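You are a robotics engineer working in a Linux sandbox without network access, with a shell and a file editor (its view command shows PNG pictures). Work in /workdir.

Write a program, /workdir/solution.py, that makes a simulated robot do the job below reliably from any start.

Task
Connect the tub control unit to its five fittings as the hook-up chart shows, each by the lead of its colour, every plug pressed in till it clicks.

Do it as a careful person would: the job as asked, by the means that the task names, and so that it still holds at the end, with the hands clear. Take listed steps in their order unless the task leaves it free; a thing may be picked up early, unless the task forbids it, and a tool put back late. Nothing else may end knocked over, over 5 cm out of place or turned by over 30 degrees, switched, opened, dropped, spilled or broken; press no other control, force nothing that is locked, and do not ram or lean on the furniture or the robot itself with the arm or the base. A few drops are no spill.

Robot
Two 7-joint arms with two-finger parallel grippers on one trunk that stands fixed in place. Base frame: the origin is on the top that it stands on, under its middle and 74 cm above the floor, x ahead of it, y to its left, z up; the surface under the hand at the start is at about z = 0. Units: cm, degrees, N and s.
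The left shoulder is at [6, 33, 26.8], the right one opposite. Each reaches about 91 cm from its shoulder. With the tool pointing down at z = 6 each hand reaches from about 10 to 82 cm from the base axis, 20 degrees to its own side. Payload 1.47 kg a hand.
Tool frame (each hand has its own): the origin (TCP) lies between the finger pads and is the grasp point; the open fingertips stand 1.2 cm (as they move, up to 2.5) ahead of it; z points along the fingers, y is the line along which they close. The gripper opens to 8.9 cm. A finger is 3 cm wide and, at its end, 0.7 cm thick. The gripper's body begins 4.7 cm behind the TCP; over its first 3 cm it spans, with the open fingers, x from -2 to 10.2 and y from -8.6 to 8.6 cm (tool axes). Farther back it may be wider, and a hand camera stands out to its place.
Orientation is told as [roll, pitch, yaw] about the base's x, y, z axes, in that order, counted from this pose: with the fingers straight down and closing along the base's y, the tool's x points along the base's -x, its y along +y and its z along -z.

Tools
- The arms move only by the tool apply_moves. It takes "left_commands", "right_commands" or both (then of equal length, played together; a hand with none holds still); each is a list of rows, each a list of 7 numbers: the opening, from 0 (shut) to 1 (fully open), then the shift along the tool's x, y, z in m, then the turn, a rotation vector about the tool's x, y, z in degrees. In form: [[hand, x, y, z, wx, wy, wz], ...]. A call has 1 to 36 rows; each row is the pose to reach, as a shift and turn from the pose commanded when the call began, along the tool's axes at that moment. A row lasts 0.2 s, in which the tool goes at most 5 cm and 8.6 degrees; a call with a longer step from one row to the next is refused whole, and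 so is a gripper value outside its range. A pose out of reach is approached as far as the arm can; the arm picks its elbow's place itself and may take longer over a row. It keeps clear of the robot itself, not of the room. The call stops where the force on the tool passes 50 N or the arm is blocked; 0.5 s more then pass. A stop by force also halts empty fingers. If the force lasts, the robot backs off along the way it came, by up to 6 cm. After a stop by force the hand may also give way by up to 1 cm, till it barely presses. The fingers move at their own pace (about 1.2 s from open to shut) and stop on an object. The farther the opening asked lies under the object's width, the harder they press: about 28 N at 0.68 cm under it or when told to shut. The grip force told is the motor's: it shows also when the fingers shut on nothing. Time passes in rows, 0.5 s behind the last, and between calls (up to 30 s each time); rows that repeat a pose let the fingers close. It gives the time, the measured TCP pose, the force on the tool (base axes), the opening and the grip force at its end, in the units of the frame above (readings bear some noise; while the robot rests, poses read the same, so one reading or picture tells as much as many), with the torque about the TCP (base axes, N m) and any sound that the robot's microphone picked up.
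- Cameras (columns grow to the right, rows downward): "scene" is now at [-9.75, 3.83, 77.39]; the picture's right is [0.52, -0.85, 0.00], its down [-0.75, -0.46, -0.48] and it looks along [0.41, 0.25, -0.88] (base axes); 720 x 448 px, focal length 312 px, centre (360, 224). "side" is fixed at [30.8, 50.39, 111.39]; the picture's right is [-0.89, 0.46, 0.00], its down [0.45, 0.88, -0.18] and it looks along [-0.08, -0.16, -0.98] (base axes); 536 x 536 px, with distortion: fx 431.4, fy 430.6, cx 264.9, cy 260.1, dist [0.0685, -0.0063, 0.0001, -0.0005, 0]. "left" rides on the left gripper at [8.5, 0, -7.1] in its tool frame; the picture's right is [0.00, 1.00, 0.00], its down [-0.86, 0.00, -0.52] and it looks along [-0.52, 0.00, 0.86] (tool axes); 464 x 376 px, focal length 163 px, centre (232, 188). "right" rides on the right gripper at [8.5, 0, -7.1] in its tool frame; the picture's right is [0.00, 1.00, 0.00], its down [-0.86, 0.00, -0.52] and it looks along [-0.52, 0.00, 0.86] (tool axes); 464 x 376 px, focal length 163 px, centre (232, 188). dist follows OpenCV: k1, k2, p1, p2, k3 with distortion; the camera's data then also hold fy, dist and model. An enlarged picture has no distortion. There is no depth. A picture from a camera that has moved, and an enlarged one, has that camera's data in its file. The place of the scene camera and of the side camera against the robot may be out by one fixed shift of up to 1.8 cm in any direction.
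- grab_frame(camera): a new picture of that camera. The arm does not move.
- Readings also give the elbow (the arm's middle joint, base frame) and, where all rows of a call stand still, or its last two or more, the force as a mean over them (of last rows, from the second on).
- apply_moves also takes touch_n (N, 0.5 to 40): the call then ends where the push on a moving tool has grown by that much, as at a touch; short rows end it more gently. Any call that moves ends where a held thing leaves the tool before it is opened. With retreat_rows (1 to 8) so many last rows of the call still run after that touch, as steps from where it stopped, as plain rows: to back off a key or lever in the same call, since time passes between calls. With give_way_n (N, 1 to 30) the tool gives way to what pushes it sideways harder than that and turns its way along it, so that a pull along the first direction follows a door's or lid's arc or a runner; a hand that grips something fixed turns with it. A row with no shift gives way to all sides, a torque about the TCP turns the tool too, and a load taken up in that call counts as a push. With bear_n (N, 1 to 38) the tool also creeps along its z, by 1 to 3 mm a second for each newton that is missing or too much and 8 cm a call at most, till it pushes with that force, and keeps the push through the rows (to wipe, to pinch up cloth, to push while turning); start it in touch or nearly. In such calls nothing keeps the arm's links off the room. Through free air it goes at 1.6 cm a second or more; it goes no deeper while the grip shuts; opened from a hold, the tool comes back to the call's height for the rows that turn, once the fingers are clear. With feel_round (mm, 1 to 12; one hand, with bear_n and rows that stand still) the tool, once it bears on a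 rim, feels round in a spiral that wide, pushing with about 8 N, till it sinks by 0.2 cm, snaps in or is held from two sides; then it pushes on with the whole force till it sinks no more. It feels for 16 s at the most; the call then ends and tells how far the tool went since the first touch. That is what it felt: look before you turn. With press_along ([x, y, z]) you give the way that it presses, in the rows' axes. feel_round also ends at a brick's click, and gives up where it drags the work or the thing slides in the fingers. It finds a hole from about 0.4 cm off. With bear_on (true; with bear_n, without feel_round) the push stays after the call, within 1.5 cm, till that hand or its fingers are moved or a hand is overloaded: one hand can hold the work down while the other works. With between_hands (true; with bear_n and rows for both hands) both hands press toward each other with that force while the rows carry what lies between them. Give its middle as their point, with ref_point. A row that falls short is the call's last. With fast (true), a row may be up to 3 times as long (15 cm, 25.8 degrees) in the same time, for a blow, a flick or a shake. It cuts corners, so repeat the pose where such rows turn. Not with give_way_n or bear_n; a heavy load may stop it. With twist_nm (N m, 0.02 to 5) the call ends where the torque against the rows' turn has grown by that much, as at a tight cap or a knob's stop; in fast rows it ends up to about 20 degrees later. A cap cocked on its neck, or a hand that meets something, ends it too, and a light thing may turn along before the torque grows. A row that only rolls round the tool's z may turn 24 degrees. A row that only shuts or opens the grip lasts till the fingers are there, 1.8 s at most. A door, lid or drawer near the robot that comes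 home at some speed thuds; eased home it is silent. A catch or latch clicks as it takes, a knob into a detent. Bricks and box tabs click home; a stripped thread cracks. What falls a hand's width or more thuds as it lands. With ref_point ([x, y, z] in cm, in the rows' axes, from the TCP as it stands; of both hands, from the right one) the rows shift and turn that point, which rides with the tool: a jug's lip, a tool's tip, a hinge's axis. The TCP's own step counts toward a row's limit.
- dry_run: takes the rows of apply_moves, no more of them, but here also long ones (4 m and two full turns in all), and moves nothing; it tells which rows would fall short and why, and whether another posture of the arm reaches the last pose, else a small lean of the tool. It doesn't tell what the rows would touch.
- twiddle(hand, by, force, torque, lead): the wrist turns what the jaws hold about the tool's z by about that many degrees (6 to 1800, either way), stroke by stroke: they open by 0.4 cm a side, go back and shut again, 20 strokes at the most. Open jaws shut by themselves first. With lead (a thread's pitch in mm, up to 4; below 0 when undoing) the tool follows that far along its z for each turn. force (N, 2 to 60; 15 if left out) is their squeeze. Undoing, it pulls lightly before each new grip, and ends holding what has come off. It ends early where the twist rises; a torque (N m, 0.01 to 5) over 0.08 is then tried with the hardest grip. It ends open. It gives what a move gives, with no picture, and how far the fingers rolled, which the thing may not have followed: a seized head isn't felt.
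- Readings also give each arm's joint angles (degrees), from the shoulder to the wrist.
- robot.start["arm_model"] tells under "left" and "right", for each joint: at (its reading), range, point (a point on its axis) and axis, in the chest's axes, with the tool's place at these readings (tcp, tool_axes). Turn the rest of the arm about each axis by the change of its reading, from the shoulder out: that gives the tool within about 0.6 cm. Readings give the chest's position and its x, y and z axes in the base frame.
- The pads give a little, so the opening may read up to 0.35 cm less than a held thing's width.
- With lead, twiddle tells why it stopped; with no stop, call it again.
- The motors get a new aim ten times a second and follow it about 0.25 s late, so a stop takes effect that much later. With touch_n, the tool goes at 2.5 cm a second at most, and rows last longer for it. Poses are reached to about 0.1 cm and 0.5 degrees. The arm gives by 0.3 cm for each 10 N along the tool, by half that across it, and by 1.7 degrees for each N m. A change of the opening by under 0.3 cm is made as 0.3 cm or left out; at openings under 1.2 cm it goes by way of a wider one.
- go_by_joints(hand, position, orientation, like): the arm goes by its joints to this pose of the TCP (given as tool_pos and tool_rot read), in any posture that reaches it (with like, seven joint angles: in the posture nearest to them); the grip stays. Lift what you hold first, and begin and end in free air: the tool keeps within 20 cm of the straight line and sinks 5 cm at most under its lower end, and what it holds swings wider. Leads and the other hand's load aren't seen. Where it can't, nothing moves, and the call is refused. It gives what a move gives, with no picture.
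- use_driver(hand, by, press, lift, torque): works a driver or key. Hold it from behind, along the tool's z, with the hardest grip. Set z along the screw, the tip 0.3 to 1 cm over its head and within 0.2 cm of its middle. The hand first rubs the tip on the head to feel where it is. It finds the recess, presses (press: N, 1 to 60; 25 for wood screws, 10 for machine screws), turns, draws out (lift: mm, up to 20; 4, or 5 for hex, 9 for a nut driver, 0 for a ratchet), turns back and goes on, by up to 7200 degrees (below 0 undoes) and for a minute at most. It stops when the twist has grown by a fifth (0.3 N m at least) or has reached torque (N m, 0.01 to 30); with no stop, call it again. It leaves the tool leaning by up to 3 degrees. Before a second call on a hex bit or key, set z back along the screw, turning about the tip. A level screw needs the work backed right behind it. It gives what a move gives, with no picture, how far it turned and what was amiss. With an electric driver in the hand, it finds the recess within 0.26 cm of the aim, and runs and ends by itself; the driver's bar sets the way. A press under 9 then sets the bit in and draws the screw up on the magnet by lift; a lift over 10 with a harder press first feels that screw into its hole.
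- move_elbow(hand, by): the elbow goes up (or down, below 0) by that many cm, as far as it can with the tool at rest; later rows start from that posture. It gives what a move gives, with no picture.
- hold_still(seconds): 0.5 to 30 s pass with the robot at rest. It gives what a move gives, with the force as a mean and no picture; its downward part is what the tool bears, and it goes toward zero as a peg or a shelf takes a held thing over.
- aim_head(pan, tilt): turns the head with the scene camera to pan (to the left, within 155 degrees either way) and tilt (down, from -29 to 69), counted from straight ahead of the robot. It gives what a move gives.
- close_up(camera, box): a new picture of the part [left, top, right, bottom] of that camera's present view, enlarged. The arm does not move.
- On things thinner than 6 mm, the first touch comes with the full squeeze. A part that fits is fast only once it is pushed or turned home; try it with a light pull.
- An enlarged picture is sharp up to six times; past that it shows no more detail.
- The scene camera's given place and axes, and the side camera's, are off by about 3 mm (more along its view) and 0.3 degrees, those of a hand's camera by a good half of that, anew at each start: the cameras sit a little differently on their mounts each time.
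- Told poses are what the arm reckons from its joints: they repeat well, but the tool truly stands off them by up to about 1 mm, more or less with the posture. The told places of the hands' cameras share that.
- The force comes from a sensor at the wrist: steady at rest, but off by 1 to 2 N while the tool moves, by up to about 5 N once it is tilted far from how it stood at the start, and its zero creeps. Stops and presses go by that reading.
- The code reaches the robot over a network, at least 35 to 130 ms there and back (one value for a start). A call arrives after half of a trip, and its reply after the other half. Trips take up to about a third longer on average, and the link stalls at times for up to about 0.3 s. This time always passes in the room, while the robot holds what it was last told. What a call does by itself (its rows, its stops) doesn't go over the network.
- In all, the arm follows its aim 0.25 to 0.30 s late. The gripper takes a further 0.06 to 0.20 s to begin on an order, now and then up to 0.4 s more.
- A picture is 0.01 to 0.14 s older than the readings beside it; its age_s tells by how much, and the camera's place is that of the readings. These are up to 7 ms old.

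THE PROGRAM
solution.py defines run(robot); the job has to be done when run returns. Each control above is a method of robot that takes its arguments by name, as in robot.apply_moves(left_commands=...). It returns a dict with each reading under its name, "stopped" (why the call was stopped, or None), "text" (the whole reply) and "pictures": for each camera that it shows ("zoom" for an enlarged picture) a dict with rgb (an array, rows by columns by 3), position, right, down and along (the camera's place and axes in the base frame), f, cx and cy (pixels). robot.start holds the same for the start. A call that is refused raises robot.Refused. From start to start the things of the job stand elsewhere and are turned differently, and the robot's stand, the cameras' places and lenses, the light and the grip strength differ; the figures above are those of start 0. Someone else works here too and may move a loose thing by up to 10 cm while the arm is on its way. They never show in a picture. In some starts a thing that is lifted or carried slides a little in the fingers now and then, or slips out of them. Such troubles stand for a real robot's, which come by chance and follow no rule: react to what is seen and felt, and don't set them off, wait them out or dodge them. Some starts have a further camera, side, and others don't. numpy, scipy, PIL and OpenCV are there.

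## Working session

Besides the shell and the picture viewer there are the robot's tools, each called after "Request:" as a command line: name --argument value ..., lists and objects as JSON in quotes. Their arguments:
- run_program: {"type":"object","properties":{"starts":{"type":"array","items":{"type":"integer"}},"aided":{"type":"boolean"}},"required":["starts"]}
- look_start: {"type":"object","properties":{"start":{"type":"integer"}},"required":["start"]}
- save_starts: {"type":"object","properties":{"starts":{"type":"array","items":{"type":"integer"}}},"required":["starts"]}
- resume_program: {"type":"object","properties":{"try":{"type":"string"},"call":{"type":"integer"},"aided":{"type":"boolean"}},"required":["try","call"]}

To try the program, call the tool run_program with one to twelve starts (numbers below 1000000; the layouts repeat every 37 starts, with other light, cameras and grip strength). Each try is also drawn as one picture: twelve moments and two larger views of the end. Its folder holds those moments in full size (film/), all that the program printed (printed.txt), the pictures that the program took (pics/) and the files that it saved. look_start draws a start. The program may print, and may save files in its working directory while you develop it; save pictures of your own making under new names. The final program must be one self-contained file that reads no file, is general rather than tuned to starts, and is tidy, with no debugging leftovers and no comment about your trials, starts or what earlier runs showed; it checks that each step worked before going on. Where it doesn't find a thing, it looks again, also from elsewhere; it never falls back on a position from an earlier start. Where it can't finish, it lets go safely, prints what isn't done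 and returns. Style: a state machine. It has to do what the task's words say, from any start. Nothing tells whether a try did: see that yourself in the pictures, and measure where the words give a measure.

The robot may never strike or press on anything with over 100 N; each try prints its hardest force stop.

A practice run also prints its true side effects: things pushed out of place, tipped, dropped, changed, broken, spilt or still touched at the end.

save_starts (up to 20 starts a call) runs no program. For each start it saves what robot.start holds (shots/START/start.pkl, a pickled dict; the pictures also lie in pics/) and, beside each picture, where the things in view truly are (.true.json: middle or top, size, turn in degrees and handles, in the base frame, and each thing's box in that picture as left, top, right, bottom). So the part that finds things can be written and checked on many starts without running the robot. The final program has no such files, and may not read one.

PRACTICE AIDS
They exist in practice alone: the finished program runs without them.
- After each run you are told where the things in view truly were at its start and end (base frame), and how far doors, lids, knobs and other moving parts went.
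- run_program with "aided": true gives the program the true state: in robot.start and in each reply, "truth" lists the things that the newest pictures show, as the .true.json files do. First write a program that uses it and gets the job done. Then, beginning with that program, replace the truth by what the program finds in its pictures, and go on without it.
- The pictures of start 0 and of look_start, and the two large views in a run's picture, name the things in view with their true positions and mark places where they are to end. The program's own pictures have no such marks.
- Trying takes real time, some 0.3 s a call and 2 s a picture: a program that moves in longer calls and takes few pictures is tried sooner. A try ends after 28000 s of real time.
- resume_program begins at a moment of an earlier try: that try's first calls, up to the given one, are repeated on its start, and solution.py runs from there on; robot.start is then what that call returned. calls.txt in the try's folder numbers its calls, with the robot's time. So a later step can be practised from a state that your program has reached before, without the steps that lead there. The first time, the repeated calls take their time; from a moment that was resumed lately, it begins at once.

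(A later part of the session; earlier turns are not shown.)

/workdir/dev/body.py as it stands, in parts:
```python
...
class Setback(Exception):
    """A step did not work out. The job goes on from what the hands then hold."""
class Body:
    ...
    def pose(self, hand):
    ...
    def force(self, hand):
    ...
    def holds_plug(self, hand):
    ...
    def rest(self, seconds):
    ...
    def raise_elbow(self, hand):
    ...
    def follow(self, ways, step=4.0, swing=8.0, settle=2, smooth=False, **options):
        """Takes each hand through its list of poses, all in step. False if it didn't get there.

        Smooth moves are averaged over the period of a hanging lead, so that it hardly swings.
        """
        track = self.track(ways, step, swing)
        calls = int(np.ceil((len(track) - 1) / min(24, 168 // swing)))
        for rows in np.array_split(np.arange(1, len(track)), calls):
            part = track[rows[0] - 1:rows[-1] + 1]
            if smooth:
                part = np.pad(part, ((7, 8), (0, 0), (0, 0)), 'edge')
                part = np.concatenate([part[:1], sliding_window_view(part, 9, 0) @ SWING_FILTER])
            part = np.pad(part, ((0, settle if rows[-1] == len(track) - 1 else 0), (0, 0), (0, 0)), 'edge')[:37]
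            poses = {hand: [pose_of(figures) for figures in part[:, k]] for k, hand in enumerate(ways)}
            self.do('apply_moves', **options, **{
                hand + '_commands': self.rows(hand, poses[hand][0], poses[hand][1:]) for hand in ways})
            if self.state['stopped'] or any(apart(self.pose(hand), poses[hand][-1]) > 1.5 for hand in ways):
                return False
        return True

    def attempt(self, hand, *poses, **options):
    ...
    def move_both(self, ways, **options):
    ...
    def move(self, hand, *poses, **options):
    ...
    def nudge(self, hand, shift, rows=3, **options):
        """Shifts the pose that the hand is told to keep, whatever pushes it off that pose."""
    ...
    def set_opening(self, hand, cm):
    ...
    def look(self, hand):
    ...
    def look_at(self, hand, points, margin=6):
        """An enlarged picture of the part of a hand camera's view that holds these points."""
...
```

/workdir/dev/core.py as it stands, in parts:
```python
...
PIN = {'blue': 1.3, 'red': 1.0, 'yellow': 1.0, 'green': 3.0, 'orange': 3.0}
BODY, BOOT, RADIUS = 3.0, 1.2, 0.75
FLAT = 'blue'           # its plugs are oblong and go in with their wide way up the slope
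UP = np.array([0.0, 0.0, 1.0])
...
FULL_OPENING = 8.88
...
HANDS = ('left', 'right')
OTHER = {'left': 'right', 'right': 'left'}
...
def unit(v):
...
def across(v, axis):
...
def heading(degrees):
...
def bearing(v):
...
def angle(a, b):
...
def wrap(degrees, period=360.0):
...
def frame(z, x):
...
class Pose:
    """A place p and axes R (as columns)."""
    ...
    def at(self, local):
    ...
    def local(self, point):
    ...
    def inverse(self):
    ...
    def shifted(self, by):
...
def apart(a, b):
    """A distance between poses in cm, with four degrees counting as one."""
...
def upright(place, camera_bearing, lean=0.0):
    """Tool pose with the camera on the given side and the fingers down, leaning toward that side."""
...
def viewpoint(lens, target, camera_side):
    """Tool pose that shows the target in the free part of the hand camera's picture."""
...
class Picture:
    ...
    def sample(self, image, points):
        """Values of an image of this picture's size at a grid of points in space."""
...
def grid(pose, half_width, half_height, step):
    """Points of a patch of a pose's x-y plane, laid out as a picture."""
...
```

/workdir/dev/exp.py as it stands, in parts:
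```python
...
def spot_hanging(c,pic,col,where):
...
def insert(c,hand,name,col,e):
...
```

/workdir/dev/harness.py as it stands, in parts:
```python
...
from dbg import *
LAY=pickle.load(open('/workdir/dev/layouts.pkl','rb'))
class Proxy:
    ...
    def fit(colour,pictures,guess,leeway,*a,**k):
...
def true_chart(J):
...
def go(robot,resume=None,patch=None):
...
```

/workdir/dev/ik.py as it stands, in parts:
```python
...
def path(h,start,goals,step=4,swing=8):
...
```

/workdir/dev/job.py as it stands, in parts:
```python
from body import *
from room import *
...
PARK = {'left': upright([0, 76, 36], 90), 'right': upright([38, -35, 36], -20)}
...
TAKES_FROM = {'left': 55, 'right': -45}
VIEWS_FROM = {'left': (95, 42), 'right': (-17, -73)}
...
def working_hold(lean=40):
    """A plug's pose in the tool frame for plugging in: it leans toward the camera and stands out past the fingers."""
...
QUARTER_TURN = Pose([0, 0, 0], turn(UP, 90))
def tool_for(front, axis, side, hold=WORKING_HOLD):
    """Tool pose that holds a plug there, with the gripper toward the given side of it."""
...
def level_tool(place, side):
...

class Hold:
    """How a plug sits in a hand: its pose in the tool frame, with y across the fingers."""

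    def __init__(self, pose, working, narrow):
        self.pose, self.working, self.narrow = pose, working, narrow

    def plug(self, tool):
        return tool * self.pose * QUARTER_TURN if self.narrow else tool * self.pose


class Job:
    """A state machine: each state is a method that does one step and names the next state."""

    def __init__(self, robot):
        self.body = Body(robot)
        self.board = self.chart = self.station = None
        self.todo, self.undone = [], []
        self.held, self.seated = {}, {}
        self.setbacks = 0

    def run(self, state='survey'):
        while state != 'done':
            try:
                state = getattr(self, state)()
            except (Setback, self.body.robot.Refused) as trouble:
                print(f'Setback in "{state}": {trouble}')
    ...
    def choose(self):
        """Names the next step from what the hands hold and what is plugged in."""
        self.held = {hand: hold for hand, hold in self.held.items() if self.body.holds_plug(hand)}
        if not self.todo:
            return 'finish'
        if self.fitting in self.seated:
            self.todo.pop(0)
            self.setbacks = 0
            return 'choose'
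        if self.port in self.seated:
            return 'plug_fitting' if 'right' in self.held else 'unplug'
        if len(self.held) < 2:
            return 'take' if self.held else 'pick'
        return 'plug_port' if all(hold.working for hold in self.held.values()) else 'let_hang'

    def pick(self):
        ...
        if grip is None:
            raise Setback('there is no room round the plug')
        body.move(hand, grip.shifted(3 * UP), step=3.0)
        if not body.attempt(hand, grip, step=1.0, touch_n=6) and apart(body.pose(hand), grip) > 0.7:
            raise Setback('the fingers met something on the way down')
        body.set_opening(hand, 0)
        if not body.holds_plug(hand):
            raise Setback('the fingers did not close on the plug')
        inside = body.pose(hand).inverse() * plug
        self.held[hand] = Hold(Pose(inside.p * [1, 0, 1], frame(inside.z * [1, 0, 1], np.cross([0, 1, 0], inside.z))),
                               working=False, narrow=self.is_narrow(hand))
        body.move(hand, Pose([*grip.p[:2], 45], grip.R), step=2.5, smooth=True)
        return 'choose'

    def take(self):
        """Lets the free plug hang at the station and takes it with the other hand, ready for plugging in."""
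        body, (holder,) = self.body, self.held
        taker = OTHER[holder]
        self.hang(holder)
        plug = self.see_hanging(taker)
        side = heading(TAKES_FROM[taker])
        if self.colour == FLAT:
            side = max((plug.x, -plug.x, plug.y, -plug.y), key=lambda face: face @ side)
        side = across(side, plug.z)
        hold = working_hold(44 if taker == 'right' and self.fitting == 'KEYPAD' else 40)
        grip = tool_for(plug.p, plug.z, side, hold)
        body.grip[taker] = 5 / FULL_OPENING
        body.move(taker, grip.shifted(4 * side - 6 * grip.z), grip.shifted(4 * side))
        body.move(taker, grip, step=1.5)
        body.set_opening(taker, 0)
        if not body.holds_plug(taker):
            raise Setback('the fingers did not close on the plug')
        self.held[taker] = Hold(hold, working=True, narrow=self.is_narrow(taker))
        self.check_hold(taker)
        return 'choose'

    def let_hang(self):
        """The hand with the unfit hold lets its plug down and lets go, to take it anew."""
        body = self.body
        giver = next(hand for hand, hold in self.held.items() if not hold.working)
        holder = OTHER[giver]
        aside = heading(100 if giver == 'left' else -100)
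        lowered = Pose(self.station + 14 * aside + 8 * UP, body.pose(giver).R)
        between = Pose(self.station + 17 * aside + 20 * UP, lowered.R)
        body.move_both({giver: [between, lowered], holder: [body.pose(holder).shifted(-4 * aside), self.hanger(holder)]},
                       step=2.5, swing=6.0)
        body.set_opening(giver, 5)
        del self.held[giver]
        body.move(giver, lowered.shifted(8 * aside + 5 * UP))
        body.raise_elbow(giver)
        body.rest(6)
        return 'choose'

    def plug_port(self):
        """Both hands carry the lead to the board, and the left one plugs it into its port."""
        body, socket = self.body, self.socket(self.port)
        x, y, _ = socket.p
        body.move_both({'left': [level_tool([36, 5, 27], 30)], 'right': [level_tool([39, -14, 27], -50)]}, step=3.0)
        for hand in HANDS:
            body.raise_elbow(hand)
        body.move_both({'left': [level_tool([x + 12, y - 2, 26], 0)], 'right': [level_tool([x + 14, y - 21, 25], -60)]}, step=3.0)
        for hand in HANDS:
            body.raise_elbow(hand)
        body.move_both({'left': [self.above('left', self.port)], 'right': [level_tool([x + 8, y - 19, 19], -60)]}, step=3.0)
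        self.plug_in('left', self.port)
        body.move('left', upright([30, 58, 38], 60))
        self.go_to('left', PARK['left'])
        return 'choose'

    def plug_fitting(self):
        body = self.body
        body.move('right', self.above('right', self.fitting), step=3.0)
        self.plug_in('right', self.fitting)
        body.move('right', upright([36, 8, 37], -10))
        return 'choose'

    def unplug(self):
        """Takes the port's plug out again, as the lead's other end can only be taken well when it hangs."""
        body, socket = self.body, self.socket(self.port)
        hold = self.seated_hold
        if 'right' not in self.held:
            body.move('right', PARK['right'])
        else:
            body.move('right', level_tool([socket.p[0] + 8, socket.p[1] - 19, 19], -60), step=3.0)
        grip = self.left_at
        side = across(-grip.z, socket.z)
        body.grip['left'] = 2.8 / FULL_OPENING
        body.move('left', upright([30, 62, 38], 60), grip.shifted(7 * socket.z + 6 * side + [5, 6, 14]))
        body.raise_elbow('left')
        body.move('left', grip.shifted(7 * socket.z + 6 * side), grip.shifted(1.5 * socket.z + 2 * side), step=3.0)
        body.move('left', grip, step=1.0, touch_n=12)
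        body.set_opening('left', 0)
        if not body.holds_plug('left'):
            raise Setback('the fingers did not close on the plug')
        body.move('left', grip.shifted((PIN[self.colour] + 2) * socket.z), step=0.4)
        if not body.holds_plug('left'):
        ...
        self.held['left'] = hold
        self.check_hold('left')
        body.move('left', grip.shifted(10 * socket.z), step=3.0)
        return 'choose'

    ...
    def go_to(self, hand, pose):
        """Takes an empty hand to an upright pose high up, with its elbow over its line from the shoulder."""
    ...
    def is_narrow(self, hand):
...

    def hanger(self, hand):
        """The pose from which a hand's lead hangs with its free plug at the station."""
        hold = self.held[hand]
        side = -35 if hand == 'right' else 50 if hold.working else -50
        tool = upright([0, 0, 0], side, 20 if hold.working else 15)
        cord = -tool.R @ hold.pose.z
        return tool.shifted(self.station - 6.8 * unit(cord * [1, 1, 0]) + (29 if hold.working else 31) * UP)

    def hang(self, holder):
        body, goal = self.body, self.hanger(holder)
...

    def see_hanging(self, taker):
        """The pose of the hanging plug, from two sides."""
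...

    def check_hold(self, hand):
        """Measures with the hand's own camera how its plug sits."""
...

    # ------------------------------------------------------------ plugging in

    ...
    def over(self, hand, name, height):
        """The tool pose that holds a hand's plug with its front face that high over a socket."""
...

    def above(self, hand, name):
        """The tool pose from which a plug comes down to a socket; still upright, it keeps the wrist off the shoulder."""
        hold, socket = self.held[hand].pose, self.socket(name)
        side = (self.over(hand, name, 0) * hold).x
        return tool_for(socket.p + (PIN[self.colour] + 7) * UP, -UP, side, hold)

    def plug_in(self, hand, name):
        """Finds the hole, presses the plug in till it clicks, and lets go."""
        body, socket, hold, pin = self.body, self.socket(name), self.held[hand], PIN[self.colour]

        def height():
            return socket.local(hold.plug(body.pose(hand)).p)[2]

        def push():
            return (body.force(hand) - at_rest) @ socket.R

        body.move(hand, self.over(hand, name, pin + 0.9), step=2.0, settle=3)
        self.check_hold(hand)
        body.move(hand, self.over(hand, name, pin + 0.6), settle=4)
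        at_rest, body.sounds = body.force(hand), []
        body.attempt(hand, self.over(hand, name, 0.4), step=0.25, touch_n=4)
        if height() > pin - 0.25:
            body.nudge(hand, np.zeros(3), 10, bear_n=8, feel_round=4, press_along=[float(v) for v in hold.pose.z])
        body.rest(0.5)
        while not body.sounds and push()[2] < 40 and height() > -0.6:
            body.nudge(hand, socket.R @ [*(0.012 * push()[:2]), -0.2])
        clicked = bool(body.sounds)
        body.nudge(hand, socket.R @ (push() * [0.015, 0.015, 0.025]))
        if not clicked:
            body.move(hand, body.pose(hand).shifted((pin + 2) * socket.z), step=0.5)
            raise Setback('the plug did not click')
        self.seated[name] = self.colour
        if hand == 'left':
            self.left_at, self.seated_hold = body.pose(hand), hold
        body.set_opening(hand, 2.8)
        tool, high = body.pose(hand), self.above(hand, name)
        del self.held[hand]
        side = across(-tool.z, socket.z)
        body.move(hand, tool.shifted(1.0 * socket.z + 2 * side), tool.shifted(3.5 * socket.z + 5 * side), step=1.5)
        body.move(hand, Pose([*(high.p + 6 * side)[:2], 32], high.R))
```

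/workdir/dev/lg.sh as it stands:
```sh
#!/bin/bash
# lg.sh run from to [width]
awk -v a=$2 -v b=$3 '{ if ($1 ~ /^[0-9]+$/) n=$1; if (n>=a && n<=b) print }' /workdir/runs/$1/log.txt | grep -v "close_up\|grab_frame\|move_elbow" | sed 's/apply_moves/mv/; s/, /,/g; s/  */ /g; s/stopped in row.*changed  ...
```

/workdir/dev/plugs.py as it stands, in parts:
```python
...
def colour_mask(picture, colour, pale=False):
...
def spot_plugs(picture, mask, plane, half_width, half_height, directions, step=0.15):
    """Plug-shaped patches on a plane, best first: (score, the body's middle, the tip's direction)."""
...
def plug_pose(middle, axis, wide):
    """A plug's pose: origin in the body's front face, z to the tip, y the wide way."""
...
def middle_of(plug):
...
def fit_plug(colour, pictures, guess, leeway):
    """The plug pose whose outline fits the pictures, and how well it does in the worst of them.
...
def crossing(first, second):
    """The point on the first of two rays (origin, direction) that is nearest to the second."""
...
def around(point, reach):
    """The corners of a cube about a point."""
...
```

```bash
cd /workdir; python3 - <<'E'
import re
s=open('dev/body.py').read()
s=s.replace('''            if self.state['stopped'] or any(apart(self.pose(hand), poses[hand][-1]) > 1.5 for hand in ways):
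                return False
        return True
''','''            if self.state['stopped']:
                return False
            if any(apart(self.pose(hand), poses[hand][-1]) > 1.0 for hand in ways):
                self.rest(0.5)
            if any(apart(self.pose(hand), poses[hand][-1]) > 1.5 for hand in ways):
                return False
        return True
''')
open('dev/body.py','w').write(s)

s=open('dev/job.py').read()
def between(s,a,b,new):
    i=s.index(a); j=s.index(b,i); return s[:i]+new+s[j:]
s=between(s,'    def take(self):','    def plug_port(self):','''    def take(self):
        """Lets the free plug hang at the station and takes it with the other hand, ready for plugging in."""
        body, (holder,) = self.body, self.held
        taker = OTHER[holder]
        self.hang(holder)
        plug = self.see_hanging(taker)
        side = heading(TAKES_FROM[taker])
        if self.colour == FLAT:
            side = max((plug.x, -plug.x, plug.y, -plug.y), key=lambda face: face @ side)
        side = across(side, plug.z)
        wanted = working_hold(44 if taker == 'right' and self.fitting == 'KEYPAD' else 40)
        grip = tool_for(plug.p, plug.z, side, wanted)
        body.grip[taker] = 5 / FULL_OPENING
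        body.move(taker, grip.shifted(4 * side - 6 * grip.z), grip.shifted(4 * side))
        body.move(taker, grip, step=1.5, settle=3)
        body.set_opening(taker, 0)
        if not body.holds_plug(taker):
            self.twist = wrap(self.twist + 25, 100)
            raise Setback('the fingers did not close on the plug')
        hold = Hold(wanted, self.is_narrow(taker), wanted)
        if taker == 'right' and hold.narrow:
            self.twist = wrap(self.twist + 70, 180)
            raise Setback('the plug was taken by its narrow way')
        if self.has_slid(taker, hold):
            raise Setback('the plug does not sit right in the fingers')
        self.held[taker], self.twist = hold, 0
        return 'choose'

    def let_hang(self):
        """The hand with the unfit hold lets its plug down and lets go, to take it anew."""
        body = self.body
        giver = next(hand for hand, hold in self.held.items() if not hold.working)
        holder = OTHER[giver]
        if body.pose('left').p[1] > 15:
            body.move_both(self.line_up(self.socket(self.port).p[1]), step=3.0)
            body.move_both(self.line_up(7), step=3.0)
        aside = heading(100 if giver == 'left' else -100)
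        lowered = Pose(self.station + 14 * aside + 8 * UP, body.pose(giver).R)
        between = Pose(self.station + 17 * aside + 18 * UP, lowered.R)
        body.move_both({giver: [between, lowered], holder: [body.pose(holder).shifted(-3 * aside), self.hanger(holder)]},
                       step=2.5, swing=6.0)
        body.set_opening(giver, 5)
        del self.held[giver]
        body.move(giver, lowered.shifted(8 * aside + 5 * UP))
        body.raise_elbow(giver)
        body.rest(10)
        return 'choose'

''')
s=between(s,'    def plug_port(self):','    def unplug(self):','''    def plug_port(self):
        """Both hands carry the lead to the board, and the left one plugs it into its port."""
        body = self.body
        if body.pose('left').p[1] < 15:
            for y in (7, self.socket(self.port).p[1]):
                body.move_both(self.line_up(y), step=3.0)
                for hand in HANDS:
                    body.raise_elbow(hand)
        body.move_both({'left': [self.above('left', self.port)], 'right': [self.beside(self.port)]}, step=3.0)
        if self.has_slid('right', self.held['right']) and not self.held['right'].working:
            raise Setback('the plug has slid in the right hand')
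        self.plug_in('left', self.port)
        body.move('left', upright([30, 58, 38], 60))
        self.go_to('left', PARK['left'])
        return 'choose'

    def plug_fitting(self):
        self.body.move('right', self.above('right', self.fitting), step=3.0)
        self.plug_in('right', self.fitting)
        self.body.move('right', upright([36, 8, 37], -10))
        return 'choose'

''')
s=s.replace("return 'plug_fitting' if 'right' in self.held else 'unplug'","return 'plug_fitting' if 'right' in self.held and self.held['right'].working else 'unplug'")
s=s.replace("body.move('right', level_tool([socket.p[0] + 8, socket.p[1] - 19, 19], -60), step=3.0)","body.move('right', self.beside(self.port), step=3.0)")
s=s.replace("        self.check_hold('left')\n","        self.has_slid('left', hold)\n")
s=between(s,'class Hold:','class Job:','''class Hold:
    """How a plug sits in a hand: its pose in the tool frame, with y across the fingers."""

    def __init__(self, pose, narrow, wanted=None):
        self.pose, self.narrow, self.wanted = pose, narrow, wanted

    def plug(self, tool):
        return tool * self.pose * QUARTER_TURN if self.narrow else tool * self.pose

    @property
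    def working(self):
        """Whether the plug can be pressed in like this: gripped deep enough, with fingers and camera clear."""
        if self.wanted is None:
            return False
        aside, _, ahead = self.wanted.local(self.pose.p)
        return abs(aside) < 1.0 and -0.3 < ahead < 0.7 and angle(self.wanted.z, self.pose.z) < 8


def in_fingers(tool, plug):
    """A plug's pose in the tool frame, midway between the fingers."""
    inside = tool.inverse() * plug
    return Pose(inside.p * [1, 0, 1], frame(inside.z * [1, 0, 1], np.cross([0, 1, 0], inside.z)))


''')
s=between(s,"        inside = body.pose(hand).inverse() * plug\n        self.held","        body.move(hand, Pose([*grip.p[:2], 45]","        self.held[hand] = Hold(in_fingers(body.pose(hand), plug), self.is_narrow(hand))\n")
s=between(s,'    def hanger(self, hand):','    def hang(self, holder):','''    def hanger(self, hand):
        """The pose from which a hand's lead hangs with its free plug at the station, turned well for the other hand."""
        hold = self.held[hand]
        faces_back = hold.narrow if self.colour == FLAT else hold.pose.z[0] > 0
        tool = upright([0, 0, 0], self.twist + (-35 if hand == 'right' else 45 if faces_back else -50), 18)
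        cord = -tool.R @ hold.pose.z
        return tool.shifted(self.station - 6.8 * unit(cord * [1, 1, 0]) + (31.5 - 4 * cord[2]) * UP)

''')
s=between(s,'    def see_hanging(self, taker):','    # ------------------------------------------------------------ plugging in','''    def spot_hanging(self, taker, middle):
        """Where a hand's camera shows the hanging plug, about as far away as the place given: its middle and axis."""
        picture = self.body.look(taker)
        mask, out = colour_mask(picture, self.colour), unit((picture.pose.p - middle) * [1, 1, 0])
        planes = [Pose(middle + near * out, frame(out, np.cross(UP, out))) for near in (-4, 0, 4)]
        spots = [spot for plane in planes for spot in spot_plugs(picture, mask, plane, 11, 10, np.arange(-130, -49, 10))]
        if not spots:
            raise Setback('the hanging plug was not seen')
        return max(spots, key=lambda spot: spot[0])[1:]

    def still_view(self, taker, middle):
        """An enlarged picture of the hanging plug once it has stopped swinging, with its middle and axis."""
        for _ in range(6):
            seen, axis = self.spot_hanging(taker, middle)
            places = []
            for _ in range(3):
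                picture = self.body.look_at(taker, [seen + 4 * UP, seen - 4 * UP])
                points = grid(Pose(seen, picture.pose.R), 2.2, 2.6, 0.03)
                weights = picture.sample(colour_mask(picture, self.colour).astype(np.float32), points)
                places.append(np.tensordot(weights, points - seen, 2) / (weights.sum() + 1))
                time.sleep(0.15)
            if np.linalg.norm(np.ptp(places, axis=0)) < 0.08:
                return picture, seen, axis
            self.body.rest(5)
        raise Setback('the hanging plug did not come to rest')

    def see_hanging(self, taker):
        """The pose of the hanging plug, from two sides."""
        body, holder = self.body, OTHER[taker]
        middle, pictures, rays = self.station, [], []
        body.grip[taker] = 1.0
        for side, back in zip(VIEWS_FROM[taker], (16, 13)):
            tool = level_tool(middle - UP * BODY / 2, side)
            body.move(taker, tool.shifted(-back * tool.z), settle=4)
            picture, middle, axis = self.still_view(taker, middle)
            rays.append((picture.pose.p, unit(middle - picture.pose.p)))
            pictures.append(picture)
        middle = crossing(*rays)
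        wide = bearing(body.pose(holder).y) + 90 * self.held[holder].narrow
        fits = [fit_plug(self.colour, pictures, plug_pose(middle, axis, heading(wide + roll)), [1, 1, 1, 25, 25, 20])
                for roll in ((0, -30, 30) if self.colour == FLAT else (0,))]
        plug, quality = max(fits, key=lambda fit: fit[1] - abs(wrap(bearing(fit[0].y) - wide, 180)) / 1500)
        if quality < 0.8:
            self.twist = wrap(self.twist + 25, 100)
            raise Setback('the hanging plug was not seen well enough')
        return plug

    def has_slid(self, hand, hold):
        """Looks at the plug in a hand with that hand's camera, and corrects the hold if the plug has slid."""
        tool = self.body.pose(hand)
        expected = hold.plug(tool)
        picture = self.body.look_at(hand, expected.at([[0, 0, 2.5], [0, 0, -5.5]]), 10)
        leeway = [0.01, 0.8, 0.8, 8, 0.1, 0.1] if hold.narrow else [0.8, 0.01, 0.8, 0.1, 8, 0.1]
        plug, quality = max((fit_plug(self.colour, [picture], expected.shifted(ahead * expected.z), leeway)
                             for ahead in (0, -1, 1)), key=lambda fit: fit[1])
        seen = in_fingers(tool, plug)
        aside, _, ahead = hold.pose.local(middle_of(seen)) + UP * BODY / 2
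        if quality < 0.6:
            hold.wanted = None
        elif abs(aside) > 0.55 or abs(ahead) > 0.25 or angle(seen.z, hold.pose.z) > 12:
            hold.pose = seen
        else:
            return False
        return True

''')
s=between(s,'    def above(self, hand, name):','    def plug_in(self','''    def above(self, hand, name):
        """The tool pose from which a plug comes down to a socket; half upright, it keeps the wrist off the shoulder."""
        hold, socket = self.held[hand].pose, self.socket(name)
        side, up = (self.over(hand, name, 0) * hold).x, unit(socket.z + UP)
        return tool_for(socket.p + (PIN[self.colour] + 6) * up, -up, side, hold)

    def beside(self, port):
        """Where the right hand waits with its end of the lead while the left one is at a port."""
        x, y, _ = self.socket(port).p
        return level_tool([x + 8, y - 19, 19], -60)

    def line_up(self, y):
        """Ways to where both hands hold the lead between them, high enough to pass over the board."""
        return {'left': [level_tool([34, y - 2, 26], 15)], 'right': [level_tool([36, y - 21, 26], -55)]}

''')
i=s.index("    def plug_in(self")
s=s[:i]+'''    def plug_in(self, hand, name):
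        """Finds the hole, presses the plug in till it clicks, and lets go."""
        body, socket, hold, pin = self.body, self.socket(name), self.held[hand], PIN[self.colour]

        def height():
            return socket.local(hold.plug(body.pose(hand)).p)[2]

        def push():
            return (body.force(hand) - at_rest) @ socket.R

        if self.has_slid(hand, hold) and not hold.working:
            raise Setback('the plug has slid in the fingers')
        body.move(hand, self.over(hand, name, pin + 0.9), step=2.0, settle=3)
        body.move(hand, self.over(hand, name, pin + 0.6), settle=4)
        at_rest, body.sounds = body.force(hand), []
        body.attempt(hand, self.over(hand, name, 0.4), step=0.25, touch_n=4)
        body.rest(0.5)
        if height() > pin - 0.2:
            body.nudge(hand, np.zeros(3), 10, bear_n=8, feel_round=6, press_along=[float(v) for v in hold.pose.z])
            body.rest(0.5)
        while not body.sounds and height() > -0.6 and push()[2] < (12 if height() > pin - 0.3 else 40):
            body.nudge(hand, socket.R @ [*(0.012 * push()[:2]), -0.2])
        clicked = bool(body.sounds)
        body.nudge(hand, socket.R @ (push() * [0.015, 0.015, 0.025]))
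        high = self.above(hand, name)
        if not clicked:
            body.move(hand, body.pose(hand).shifted((pin + 1.5 - height()) * socket.z), step=0.5)
            body.move(hand, high, step=2.0)
            raise Setback('the plug did not click')
        self.seated[name] = self.colour
        if hand == 'left':
            self.left_at, self.seated_hold = body.pose(hand), hold
        body.set_opening(hand, 2.8)
        del self.held[hand]
        tool = body.pose(hand)
        side = across(-tool.z, socket.z)
        body.move(hand, tool.shifted(1.0 * socket.z + 2 * side), tool.shifted(3.5 * socket.z + 5 * side), step=1.5)
        body.move(hand, Pose(tool.p + 3.5 * socket.z + 8 * side + 10 * UP, high.R))
'''
s=s.replace("        self.setbacks = 0\n\n    def run","        self.setbacks = self.twist = 0\n\n    def run")
s=s.replace("from body import *","import time\nfrom body import *")
open('dev/job.py','w').write(s)
E
cat > solution.py <<'E'
import sys
sys.path.insert(0,'/workdir/dev')
from harness import *
def patch(J,P,D):
    def read_chart():
        b=J.body
        b.move('left',viewpoint([35,33,55],[60,30,23],[1,0,0])); D['chart']=b.look('left')
        true_chart(J); return 'choose'
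    J.read_chart=read_chart
    f=J.plug_fitting
    def plug_fitting():
        r=f(); D['pics'].append(('board '+J.colour,J.body.look_at('right',around(J.board.at([0,5,2]),1)*[1,0,1]+np.array([[-9,10,0],[9,50,0]]*4),0))); return r
    J.plug_fitting=plug_fitting
def run(robot): go(robot,None,patch)
E
python3 -c "
import sys; sys.path.insert(0,'dev'); import harness"
```

```text
(no output)
```

Request:
run_program --starts '[0,1,4,6]' --aided true

```text
start 0: the program ran to its end; ended at 453 s after 267 calls; force stops 0; side effects: ctl red lead a is still touched; picture: runs/027_start0/film.png
truly, at the start (base frame, cm): red lead middle [47.4, 72.2, 0.3]; red plug middle [41.7, 63.5, 0.7], turned 166.0 degrees; red plug middle [48.2, 61.8, 0.7], turned 166.0 degrees; blue lead middle [33.0, 69.2, 0.3]; blue plug middle [30.0, 59.0, 0.8], turned -178.0 degrees; blue plug middle [36.8, 59.3, 0.8], turned -178.0 degrees; yellow lead middle [15.7, 67.5, 0.3]; yellow plug middle [8.6, 59.8, 0.7], turned 156.0 degrees; yellow plug middle [14.8, 57.1, 0.7], turned 156.0 degrees; green lead middle [16.9, -4.7, 0.3]; green plug middle [10.9, 5.1, 0.8], turned 14.0 degrees; green plug middle [17.5, 6.8, 0.8], turned 14.0 degrees; orange lead middle [42.8, -7.1, 0.3]; orange plug middle [40.3, 4.0, 0.8], turned -4.0 degrees; orange plug middle [47.1, 3.5, 0.8], turned -4.0 degrees; hook-up chart middle [60.0, 30.8, 13.4], turned -97.0 degrees
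truly, at the end (base frame, cm): red lead middle [19.1, 42.1, 18.0]; red plug middle [28.5, 46.7, 18.4], turned -139.0 degrees; red plug middle [19.8, 34.4, 6.9], turned -54.0 degrees; blue lead middle [20.1, 36.2, 10.2]; blue plug middle [29.7, 37.8, 11.2], turned -180.0 degrees; blue plug middle [20.0, 38.8, 6.7], turned 0.0 degrees; yellow lead middle [15.7, 67.5, 0.3]; yellow plug middle [8.6, 59.8, 0.7], turned 156.0 degrees; yellow plug middle [14.8, 57.1, 0.7], turned 156.0 degrees; green lead middle [16.9, -4.7, 0.3]; green plug middle [10.9, 5.1, 0.8], turned 14.0 degrees; green plug middle [17.5, 6.8, 0.8], turned 14.0 degrees; orange lead middle [42.8, -7.1, 0.3]; orange plug middle [40.3, 4.0, 0.8], turned -4.0 degrees; orange plug middle [47.1, 3.5, 0.8], turned -4.0 degrees; hook-up chart middle [60.0, 30.8, 13.4], turned -97.0 degrees
Setback in "plug_fitting": a pose was out of reach
Setback in "plug_fitting": the plug did not click
Setback in "plug_fitting": the plug did not click
Setback in "plug_fitting": the plug did not click
Setback in "plug_fitting": the plug did not click
END n 267 t 453.2 seated [1, 'KEYPAD', 2]

start 1: the program ran to its end; ended at 463 s after 288 calls; force stops 6, the hardest at 75 N; side effects: ctl green lead a is still touched; ctl green lead b is still touched; picture: runs/027_start1/film.png
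truly, at the start (base frame, cm): red lead middle [53.5, 56.7, 0.3]; red plug middle [52.9, 46.3, 0.7], turned -165.0 degrees; red plug middle [59.4, 48.1, 0.7], turned -165.0 degrees; blue lead middle [36.5, 68.8, 0.3]; blue plug middle [31.3, 59.6, 0.8], turned 169.0 degrees; blue plug middle [37.9, 58.3, 0.8], turned 169.0 degrees; yellow lead middle [21.9, 69.4, 0.3]; yellow plug middle [15.4, 61.2, 0.7], turned 161.0 degrees; yellow plug middle [21.8, 58.9, 0.7], turned 161.0 degrees; green lead middle [10.7, -11.1, 0.3]; green plug middle [10.8, 0.3, 0.8], turned -18.0 degrees; green plug middle [17.3, -1.8, 0.8], turned -18.0 degrees; orange lead middle [29.1, -7.7, 0.3]; orange plug middle [32.3, 3.3, 0.8], turned -34.0 degrees; orange plug middle [38.0, -0.5, 0.8], turned -34.0 degrees; hook-up chart middle [56.9, 17.0, 13.4], turned -101.0 degrees
truly, at the end (base frame, cm): red lead middle [19.2, 42.3, 15.0]; red plug middle [29.6, 46.7, 11.5], turned -136.0 degrees; red plug middle [19.9, 34.4, 7.0], turned -46.0 degrees; blue lead middle [26.7, 38.5, 16.1]; blue plug middle [20.0, 38.8, 6.7], turned 0.0 degrees; blue plug middle [29.7, 37.7, 11.5], turned -180.0 degrees; yellow lead middle [21.9, 69.4, 0.3]; yellow plug middle [15.4, 61.2, 0.7], turned 161.0 degrees; yellow plug middle [21.8, 58.9, 0.7], turned 161.0 degrees; green lead middle [33.2, -24.7, 35.9]; green plug middle [40.7, -11.3, 42.1], turned 24.0 degrees; green plug middle [32.5, -38.5, 29.0], turned -127.0 degrees; orange lead middle [29.1, -7.7, 0.3]; orange plug middle [32.3, 3.3, 0.8], turned -34.0 degrees; orange plug middle [38.0, -0.5, 0.8], turned -34.0 degrees
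Setback in "plug_fitting": a pose was out of reach
Setback in "let_hang": a pose was out of reach
Setback in "let_hang": a pose was out of reach
Setback in "let_hang": a pose was out of reach
Setback in "let_hang": a pose was out of reach
END n 288 t 463.2 seated [1, 'KEYPAD', 2, 'DRAIN']

start 4: the program ran to its end; ended at 462 s after 285 calls; force stops 0; side effects: ctl green lead a is still touched; ctl green lead b is still touched; picture: runs/027_start4/film.png
truly, at the start (base frame, cm): red lead middle [53.9, 68.5, 0.3]; red plug middle [49.0, 59.2, 0.7], turned 170.0 degrees; red plug middle [55.7, 58.1, 0.7], turned 170.0 degrees; blue lead middle [32.0, 66.5, 0.3]; blue plug middle [29.9, 56.1, 0.8], turned -173.0 degrees; blue plug middle [36.7, 56.9, 0.8], turned -173.0 degrees; yellow lead middle [8.9, 68.0, 0.3]; yellow plug middle [17.0, 61.4, 0.7], turned -148.0 degrees; green lead middle [16.5, -7.0, 0.3]; green plug middle [18.4, 4.3, 0.8], turned -27.0 degrees; green plug middle [24.4, 1.2, 0.8], turned -27.0 degrees; orange lead middle [33.9, -11.3, 0.3]; orange plug middle [31.5, -0.2, 0.8], turned -5.0 degrees; orange plug middle [38.2, -0.7, 0.8], turned -5.0 degrees; hook-up chart middle [55.2, 27.0, 13.4], turned -95.0 degrees
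truly, at the end (base frame, cm): red lead middle [22.7, 43.0, 11.6]; red plug middle [19.9, 34.4, 7.0], turned -41.0 degrees; red plug middle [29.6, 46.7, 11.5], turned -159.0 degrees; blue lead middle [20.5, 36.3, 9.7]; blue plug middle [29.7, 37.8, 11.2], turned -179.0 degrees; blue plug middle [19.9, 38.8, 6.7], turned 0.0 degrees; yellow lead middle [8.9, 68.0, 0.3]; yellow plug middle [11.3, 57.8, 0.7], turned -148.0 degrees; yellow plug middle [17.0, 61.4, 0.7], turned -148.0 degrees; green lead middle [34.7, -22.1, 35.4]; green plug middle [33.6, -34.9, 26.9], turned -127.0 degrees; green plug middle [41.7, -9.2, 43.0], turned 56.0 degrees; orange lead middle [33.9, -11.3, 0.3]; orange plug middle [31.5, -0.2, 0.8], turned -5.0 degrees; orange plug middle [38.2, -0.7, 0.8], turned -5.0 degrees
Setback in "plug_fitting": the plug did not click
Setback in "let_hang": a pose was out of reach
Setback in "let_hang": a pose was out of reach
Setback in "let_hang": a pose was out of reach
Setback in "let_hang": a pose was out of reach
END n 285 t 462.3 seated [1, 'KEYPAD', 2, 'DRAIN']

start 6: the program ran to its end; ended at 170 s after 98 calls; force stops 0; side effects: ctl blue lead b is still touched; picture: runs/027_start6/film.png
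truly, at the start (base frame, cm): red lead middle [46.1, 72.5, 0.3]; red plug middle [40.9, 63.4, 0.7], turned 169.0 degrees; red plug middle [47.5, 62.1, 0.7], turned 169.0 degrees; blue lead middle [33.6, 66.0, 0.3]; blue plug middle [30.9, 55.8, 0.8], turned -176.0 degrees; blue plug middle [37.7, 56.2, 0.8], turned -176.0 degrees; yellow lead middle [21.3, 67.6, 0.3]; yellow plug middle [15.9, 58.6, 0.7], turned 168.0 degrees; yellow plug middle [22.6, 57.2, 0.7], turned 168.0 degrees; green lead middle [20.4, -9.3, 0.3]; green plug middle [11.0, -2.7, 0.8], turned 38.0 degrees; green plug middle [16.4, 1.4, 0.8], turned 38.0 degrees; orange lead middle [32.6, -12.0, 0.3]; orange plug middle [32.9, -0.6, 0.8], turned -19.0 degrees; orange plug middle [39.3, -2.8, 0.8], turned -19.0 degrees; hook-up chart middle [60.2, 28.8, 13.4], turned -108.0 degrees
truly, at the end (base frame, cm): red lead middle [46.1, 72.5, 0.3]; red plug middle [40.9, 63.4, 0.7], turned 169.0 degrees; red plug middle [47.5, 62.1, 0.7], turned 169.0 degrees; blue lead middle [39.2, -13.3, 32.3]; blue plug middle [40.7, -14.1, 15.1], turned 140.0 degrees; blue plug middle [41.3, -9.3, 43.4], turned 42.0 degrees; yellow lead middle [21.3, 67.6, 0.3]; yellow plug middle [15.9, 58.6, 0.7], turned 168.0 degrees; yellow plug middle [22.6, 57.2, 0.7], turned 168.0 degrees; green lead middle [20.4, -9.3, 0.3]; green plug middle [11.0, -2.7, 0.8], turned 38.0 degrees; green plug middle [16.4, 1.4, 0.8], turned 38.0 degrees; orange lead middle [32.6, -12.0, 0.3]; orange plug middle [32.8, -0.6, 0.8], turned -18.0 degrees; orange plug middle [39.3, -2.8, 0.8], turned -19.0 degrees
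Setback in "plug_port": the plug has slid in the right hand
Setback in "let_hang": stopped in row 9 (right hand): the held thing left the tool; the commanded pose is now the measured one
Setback in "take": a pose was out of reach
Setback in "take": a pose was out of reach
END n 98 t 170.1 seated []
```

```bash
cd /workdir; echo == 1; dev/lg.sh 027_start1 280 288 215 | grep -v "#"; echo == 4;  dev/lg.sh 027_start4 281 285 215 | grep -v "#"; echo == 6; dev/lg.sh 027_start6 72 98 200 | grep -v "recover" | sed 's/mid.* d \[/[/'; grep -h -B1 "SETBACK a pose" runs/027_start[01]/log.txt | grep apply | head -2 | cut -c1-260
```

```text
== 1
281 mv t454.0 | l n23 p[38.09,-17.22,40.94] F[0.8,-0.1,-0.7] w1.49 q[-107,-47,131,23,28,115,95] | r n23 p[31.61,-35.97,25.31] F[-0.3,0.4,0.1] w1.49 q[-7,-62,7,162,-4,64,33] left: row 20 (row 20: the arm is stretched
282 hold_still t455.1 stops so far: 7,the hardest at 75 N
283 mv t456.8 | l n11 p[38.6,-15.21,42.34] F[1.0,-0.3,-0.8] w1.49 q[-108,-46,129,21,26,118,93] | r n11 p[31.23,-37.61,30.48] F[-0.3,0.3,0.2] w1.49 q[-9,-61,4,153,-5,72,30] left: row 6 (row 6: the arm is stretched; s
284 hold_still t457.9 stops so far: 7,the hardest at 75 N
285 mv t459.5 | l n9 p[39.08,-13.6,43.48] F[0.6,-0.2,-0.4] w1.49 q[-109,-45,133,21,21,119,92] | r n9 p[31.27,-37.5,30.52] F[-0.1,0.6,0.2] w1.49 q[-9,-61,4,153,-5,72,30] left: row 4 (row 4: the arm is stretched; shor
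286 hold_still t460.5 stops so far: 7,the hardest at 75 N
287 mv t462.1 | l n9 p[39.26,-12.65,44.12] F[0.2,-1.1,-0.9] w1.49 q[-108,-42,137,25,14,118,91] | r n9 p[31.23,-37.52,30.51] F[0.0,1.1,0.4] w1.49 q[-9,-61,4,153,-5,72,30] left: row 4 (row 4: the arm is stretched; sho
288 hold_still t463.2 stops so far: 7,the hardest at 75 N
== 4
281 hold_still t456.6 
282 mv t458.4 | l n10 p[40.06,-11.38,44.66] F[-0.8,-1.1,-1.5] w1.48 q[-106,-48,104,22,41,123,84] | r n10 p[32.41,-33.89,28.56] F[0.0,0.9,0.4] w1.48 q[19,-58,-7,154,-20,72,53] left: row 6 (row 6: the arm is stretched
283 hold_still t459.4 
284 mv t461.2 | l n10 p[40.3,-10.74,45.06] F[-1.5,-2.4,-2.3] w1.48 q[-105,-47,104,23,39,123,82] | r n10 p[32.37,-34.0,28.59] F[0.6,2.0,1.6] w1.48 q[18,-58,-7,154,-20,72,53] left: row 6 (row 6: the arm is stretched; 
285 hold_still t462.3 
== 6
73 mv t128.8 | l n16 p[44.33,-9.77,28.3] F[0.1,0.3,-0.3] w8.88 q[11,27,29,83,28,82,74] 
 # fit 11 see_hanging blue q0.95 [ 0.02 -0.06 -0.3 ] [-2. -4. 8.] TRUE-mine [0. 0.1 0.04] yaw 45.0 tilt 17 (mine 17)
 # fit 13 see_hanging blue q0.90 [-0. -0.06 -0.3 ] [ -3. -3. -18.] TRUE-mine [0.01 0.09 0.05] yaw 45.0 tilt 17 (mine 17)
 # fit 15 see_hanging blue q0.95 [ 0.05 -0.04 -0.3 ] [-1. -4. 37.] TRUE-mine [0. 0.1 0.04] yaw 45.0 tilt 17 (mine 17)
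78 mv t132.4 | l n7 p[40.54,-12.21,18.22] F[0.3,0.0,-0.4] w5.00 q[9,20,33,112,46,50,49] 
79 mv t134.3 | l n6 p[37.79,-15.04,18.46] F[0.3,0.2,-0.3] w5.00 q[12,20,35,113,47,46,51] 
80 mv t136.2 | l n2 p[37.77,-15.02,18.45] F[0.2,0.1,-0.3] w1.48 q[12,20,35,114,48,46,50] 
 # fit 17 <genexpr> blue q0.91 [-0.03 0.06 0.05] [3. 0. 0.] TRUE-mine [-0.03 0. -0.03] yaw 44.0 tilt 17 (mine 17)
 # fit 18 <genexpr> blue q0.70 [-0.02 -0.19 0.38] [-1. -0. -0.] TRUE-mine [-0.04 0.23 0.65] yaw 44.0 tilt 17 (mine 17)
 # fit 19 <genexpr> blue q0.91 [-0.03 0.06 -0.95] [3. 0. 0.] TRUE-mine [-0.03 0. -0.03] yaw 44.0 tilt 17 (mine 17)
 # [81 t136 r429] plug_port blue
82 mv t139.8 | l n12 p[34.57,5.12,29.43] F[-0.1,0.4,-0.3] w1.48 q[2,7,28,102,24,101,43] | r n12 p[36.3,-14.4,29.39] F[0.2,0.1,-0.3] w1.66 q[4,-14,4,126,36,90,55] 
85 mv t145.0 | l n13 p[34.55,36.97,29.45] F[0.2,0.5,-0.6] w1.48 q[-17,-3,6,110,3,112,4] | r n13 p[36.36,17.34,29.35] F[0.3,0.2,0.2] w1.66 q[24,15,25,98,37,64,87] 
88 mv t149.5 | l n9 p[18.86,38.78,15.94] F[-0.1,0.1,-0.6] w1.52 q[-18,-41,5,162,-4,85,-14] | r n9 p[28.88,19.28,22.38] F[0.1,0.0,-0.2] w1.66 q[29,11,29,115,45,45,87] 
 # fit 20 <genexpr> blue q0.91 [-0.1 -0. 0.06] [-0. -1. -0.] TRUE-mine [0.07 0.03 0.08] yaw -150.0 tilt 4 (mine 3)
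 # fit 21 <genexpr> blue q0.69 [ 0.29 -0. 0.45] [-0. -4. -0.] TRUE-mine [-0.28 0.03 0.72] yaw -150.0 tilt 4 (mine 0)
 # fit 22 <genexpr> blue q0.92 [-0.02 -0.01 -0.84] [ -0. -35. 0.] TRUE-mine [ 0. 0.04 -0.01] yaw -150.0 tilt 4 (mine 30)
 # SETBACK the plug has slid in the right hand
 # [89 t150 r484] let_hang blue
90 mv t152.5 | l n9 p[34.62,36.99,29.4] F[0.3,-0.0,-0.1] w1.48 q[-19,-3,8,111,3,112,4] | r n9 p[36.39,17.36,29.33] F[0.1,-0.1,-0.0] w1.66 q[24,15,25,98,37,64,87] 
91 mv t155.8 | l n13 p[34.6,5.14,29.26] F[0.3,-0.3,-0.4] w1.48 q[2,7,28,102,24,101,43] | r n13 p[36.16,-14.47,29.5] F[0.1,-0.4,-0.0] w1.66 q[3,-14,4,126,36,90,55] 
92 mv t158.3 | l n25 p[35.45,6.99,30.26] F[0.1,0.2,-0.9] w1.52 q[1,5,26,102,22,102,44] | r n25 p[33.08,-32.53,33.9] F[0.0,0.0,0.2] w0.00 q[-7,-17,-12,119,21,110,39] heard: thud,thud stopped in row 9 (
 # SETBACK stopped in row 9 (right hand): the held thing left the tool; the commanded pose is now the measured one
 # [92 t158 r525] take blue
93 go_by_joints t159.6 | r n0 p[37.99,-35.01,36.02] F[0.3,-0.1,-0.3] w0.00 q[-4,-30,0,123,0,87,16] 
94 mv t161.9 | r n2 p[37.99,-35.0,36.03] F[0.1,-0.1,-0.0] w8.88 q[-4,-30,0,123,0,87,16] 
95 mv t166.4 | l n24 p[40.51,-10.05,44.95] F[0.3,-0.1,-0.2] w1.52 q[53,41,26,20,-36,124,98] left: row 19 (row 19: the arm is stretched; short by 0.8 cm and 2.0 degrees)
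96 hold_still t167.5 
 # SETBACK a pose was out of reach
 # [96 t168 r569] take blue
97 mv t169.0 | l n11 p[40.41,-10.17,45.03] F[0.2,-0.1,-0.4] w1.48 q[54,41,24,20,-36,124,98] left: row 4 (row 4: the arm is stretched; short by 0.4 cm and 1.0 degrees)
98 hold_still t170.1 
 # SETBACK a pose was out of reach
```

```bash
cd /workdir; grep "# \[" runs/027_start0/log.txt | tail -12 | tr -d '#\n' | sed 's/  */ /g; s/ r[0-9]*\]/]/g'; echo; dev/lg.sh 027_start0 205 226 150 | sed 's/mid.* d \[/[/'
```

```text
 [145 t254] take red [162 t283] let_hang red [167 t304] take red [182 t322] plug_port red [207 t368] plug_fitting red [222 t391] recover red [222 t391] plug_fitting red [237 t412] recover red [237 t412] plug_fitting red [252 t433] recover red [252 t433] plug_fitting red [267 t453] recover red
205 mv t364.0 | l n17 p[29.96,57.95,38.04] F[0.2,0.1,-0.3] w2.76 q[-24,-26,-17,115,-7,90,22] 
206 go_by_joints t366.2 | l n0 p[-0.07,76.02,36.03] F[-0.1,0.2,-0.6] w2.76 q[-95,-8,-3,104,0,84,-8] 
207 mv t368.3 | l n2 p[-0.04,76.05,36.02] F[-0.0,0.1,-0.4] w8.84 q[-95,-8,-3,104,0,84,-8] 
 # [207 t368 r1318] plug_fitting red
208 mv t371.6 | r n13 p[28.38,46.11,20.19] F[0.1,0.3,-0.1] w1.48 q[65,63,14,38,10,51,120] 
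 # fit 47 <genexpr> red q0.93 [-0.25 -0. 0.06] [-0. -1. 0.] TRUE-mine [ 0.19 -0.05 -0.07] yaw
 # fit 48 <genexpr> red q0.72 [-0.16 -0.01 0.35] [-0. -2. -0.] TRUE-mine [ 0.11 -0.05 0.64] ya
 # fit 49 <genexpr> red q0.93 [-0.26 -0. -0.94] [-0. -1. 0.] TRUE-mine [ 0.19 -0.05 -0.07] ya
210 mv t374.0 | r n6 p[28.42,46.14,14.89] F[0.1,-0.2,-0.3] w1.48 q[69,59,7,53,4,35,121] 
211 mv t375.6 | r n5 p[28.52,46.23,14.57] F[-0.1,-0.1,-0.2] w1.48 q[69,60,7,52,4,35,121] 
212 mv t377.6 | r n7 p[28.88,46.2,13.86] F[-1.7,-0.9,3.3] w1.48 q[69,61,7,52,5,34,120] TOUCH
213 hold_still t378.7 
214 mv t379.9 | r n3 p[28.89,46.21,13.86] F[-1.6,-2.9,2.7] w1.48 q[69,61,7,52,5,34,120] 
215 mv t381.2 | r n3 p[28.89,46.2,13.86] F[-2.2,-2.3,3.4] w1.48 q[69,61,7,52,5,34,120] 
216 mv t382.4 | r n3 p[28.89,46.19,13.86] F[-3.8,-3.4,5.3] w1.48 q[69,61,7,53,5,34,120] 
217 mv t383.7 | r n3 p[28.89,46.19,13.86] F[-4.4,-4.8,7.2] w1.48 q[69,61,7,53,5,34,120] 
218 mv t384.9 | r n3 p[28.89,46.17,13.85] F[-4.7,-3.6,8.6] w1.48 q[69,60,8,53,5,33,120] 
219 mv t386.2 | r n3 p[28.9,46.17,13.85] F[-6.3,-4.6,10.5] w1.48 q[69,60,8,53,5,33,119] 
220 mv t387.4 | r n3 p[28.96,46.09,13.69] F[-3.0,0.6,5.3] w1.48 q[68,60,8,54,5,33,119] 
221 mv t389.3 | r n6 p[28.39,45.9,14.86] F[-0.2,-0.3,-0.1] w1.48 q[69,58,7,55,5,34,120] 
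222 mv t390.9 | r n5 p[28.37,46.22,20.1] F[-0.0,-0.4,-0.1] w1.48 q[66,64,13,36,10,52,121] 
 # SETBACK the plug did not click
 # [222 t391 r1396] recover red
 # [222 t391 r1396] plug_fitting red
223 mv t392.2 | r n3 p[28.43,46.11,20.18] F[-0.1,-0.2,-0.2] w1.48 q[65,63,13,39,11,50,120] 
 # fit 50 <genexpr> red q0.93 [-0.25 -0. 0.05] [-0. -1. 0.] TRUE-mine [ 0.17 -0.01 -0.08] ya
 # fit 51 <genexpr> red q0.73 [-0.14 -0.01 0.37] [-0. -2. -0.] TRUE-mine [ 0.08 -0.01 0.61] y
 # fit 52 <genexpr> red q0.93 [-0.26 -0. -0.95] [-0. -1. 0.] TRUE-mine [ 0.17 -0.01 -0.08] y
225 mv t394.5 | r n6 p[28.39,46.21,14.86] F[0.1,-0.1,-0.3] w1.48 q[70,60,6,52,5,35,120] 
226 mv t396.1 | r n5 p[28.54,46.16,14.68] F[-0.0,-0.2,-0.3] w1.48 q[69,60,7,53,5,34,120] 
```

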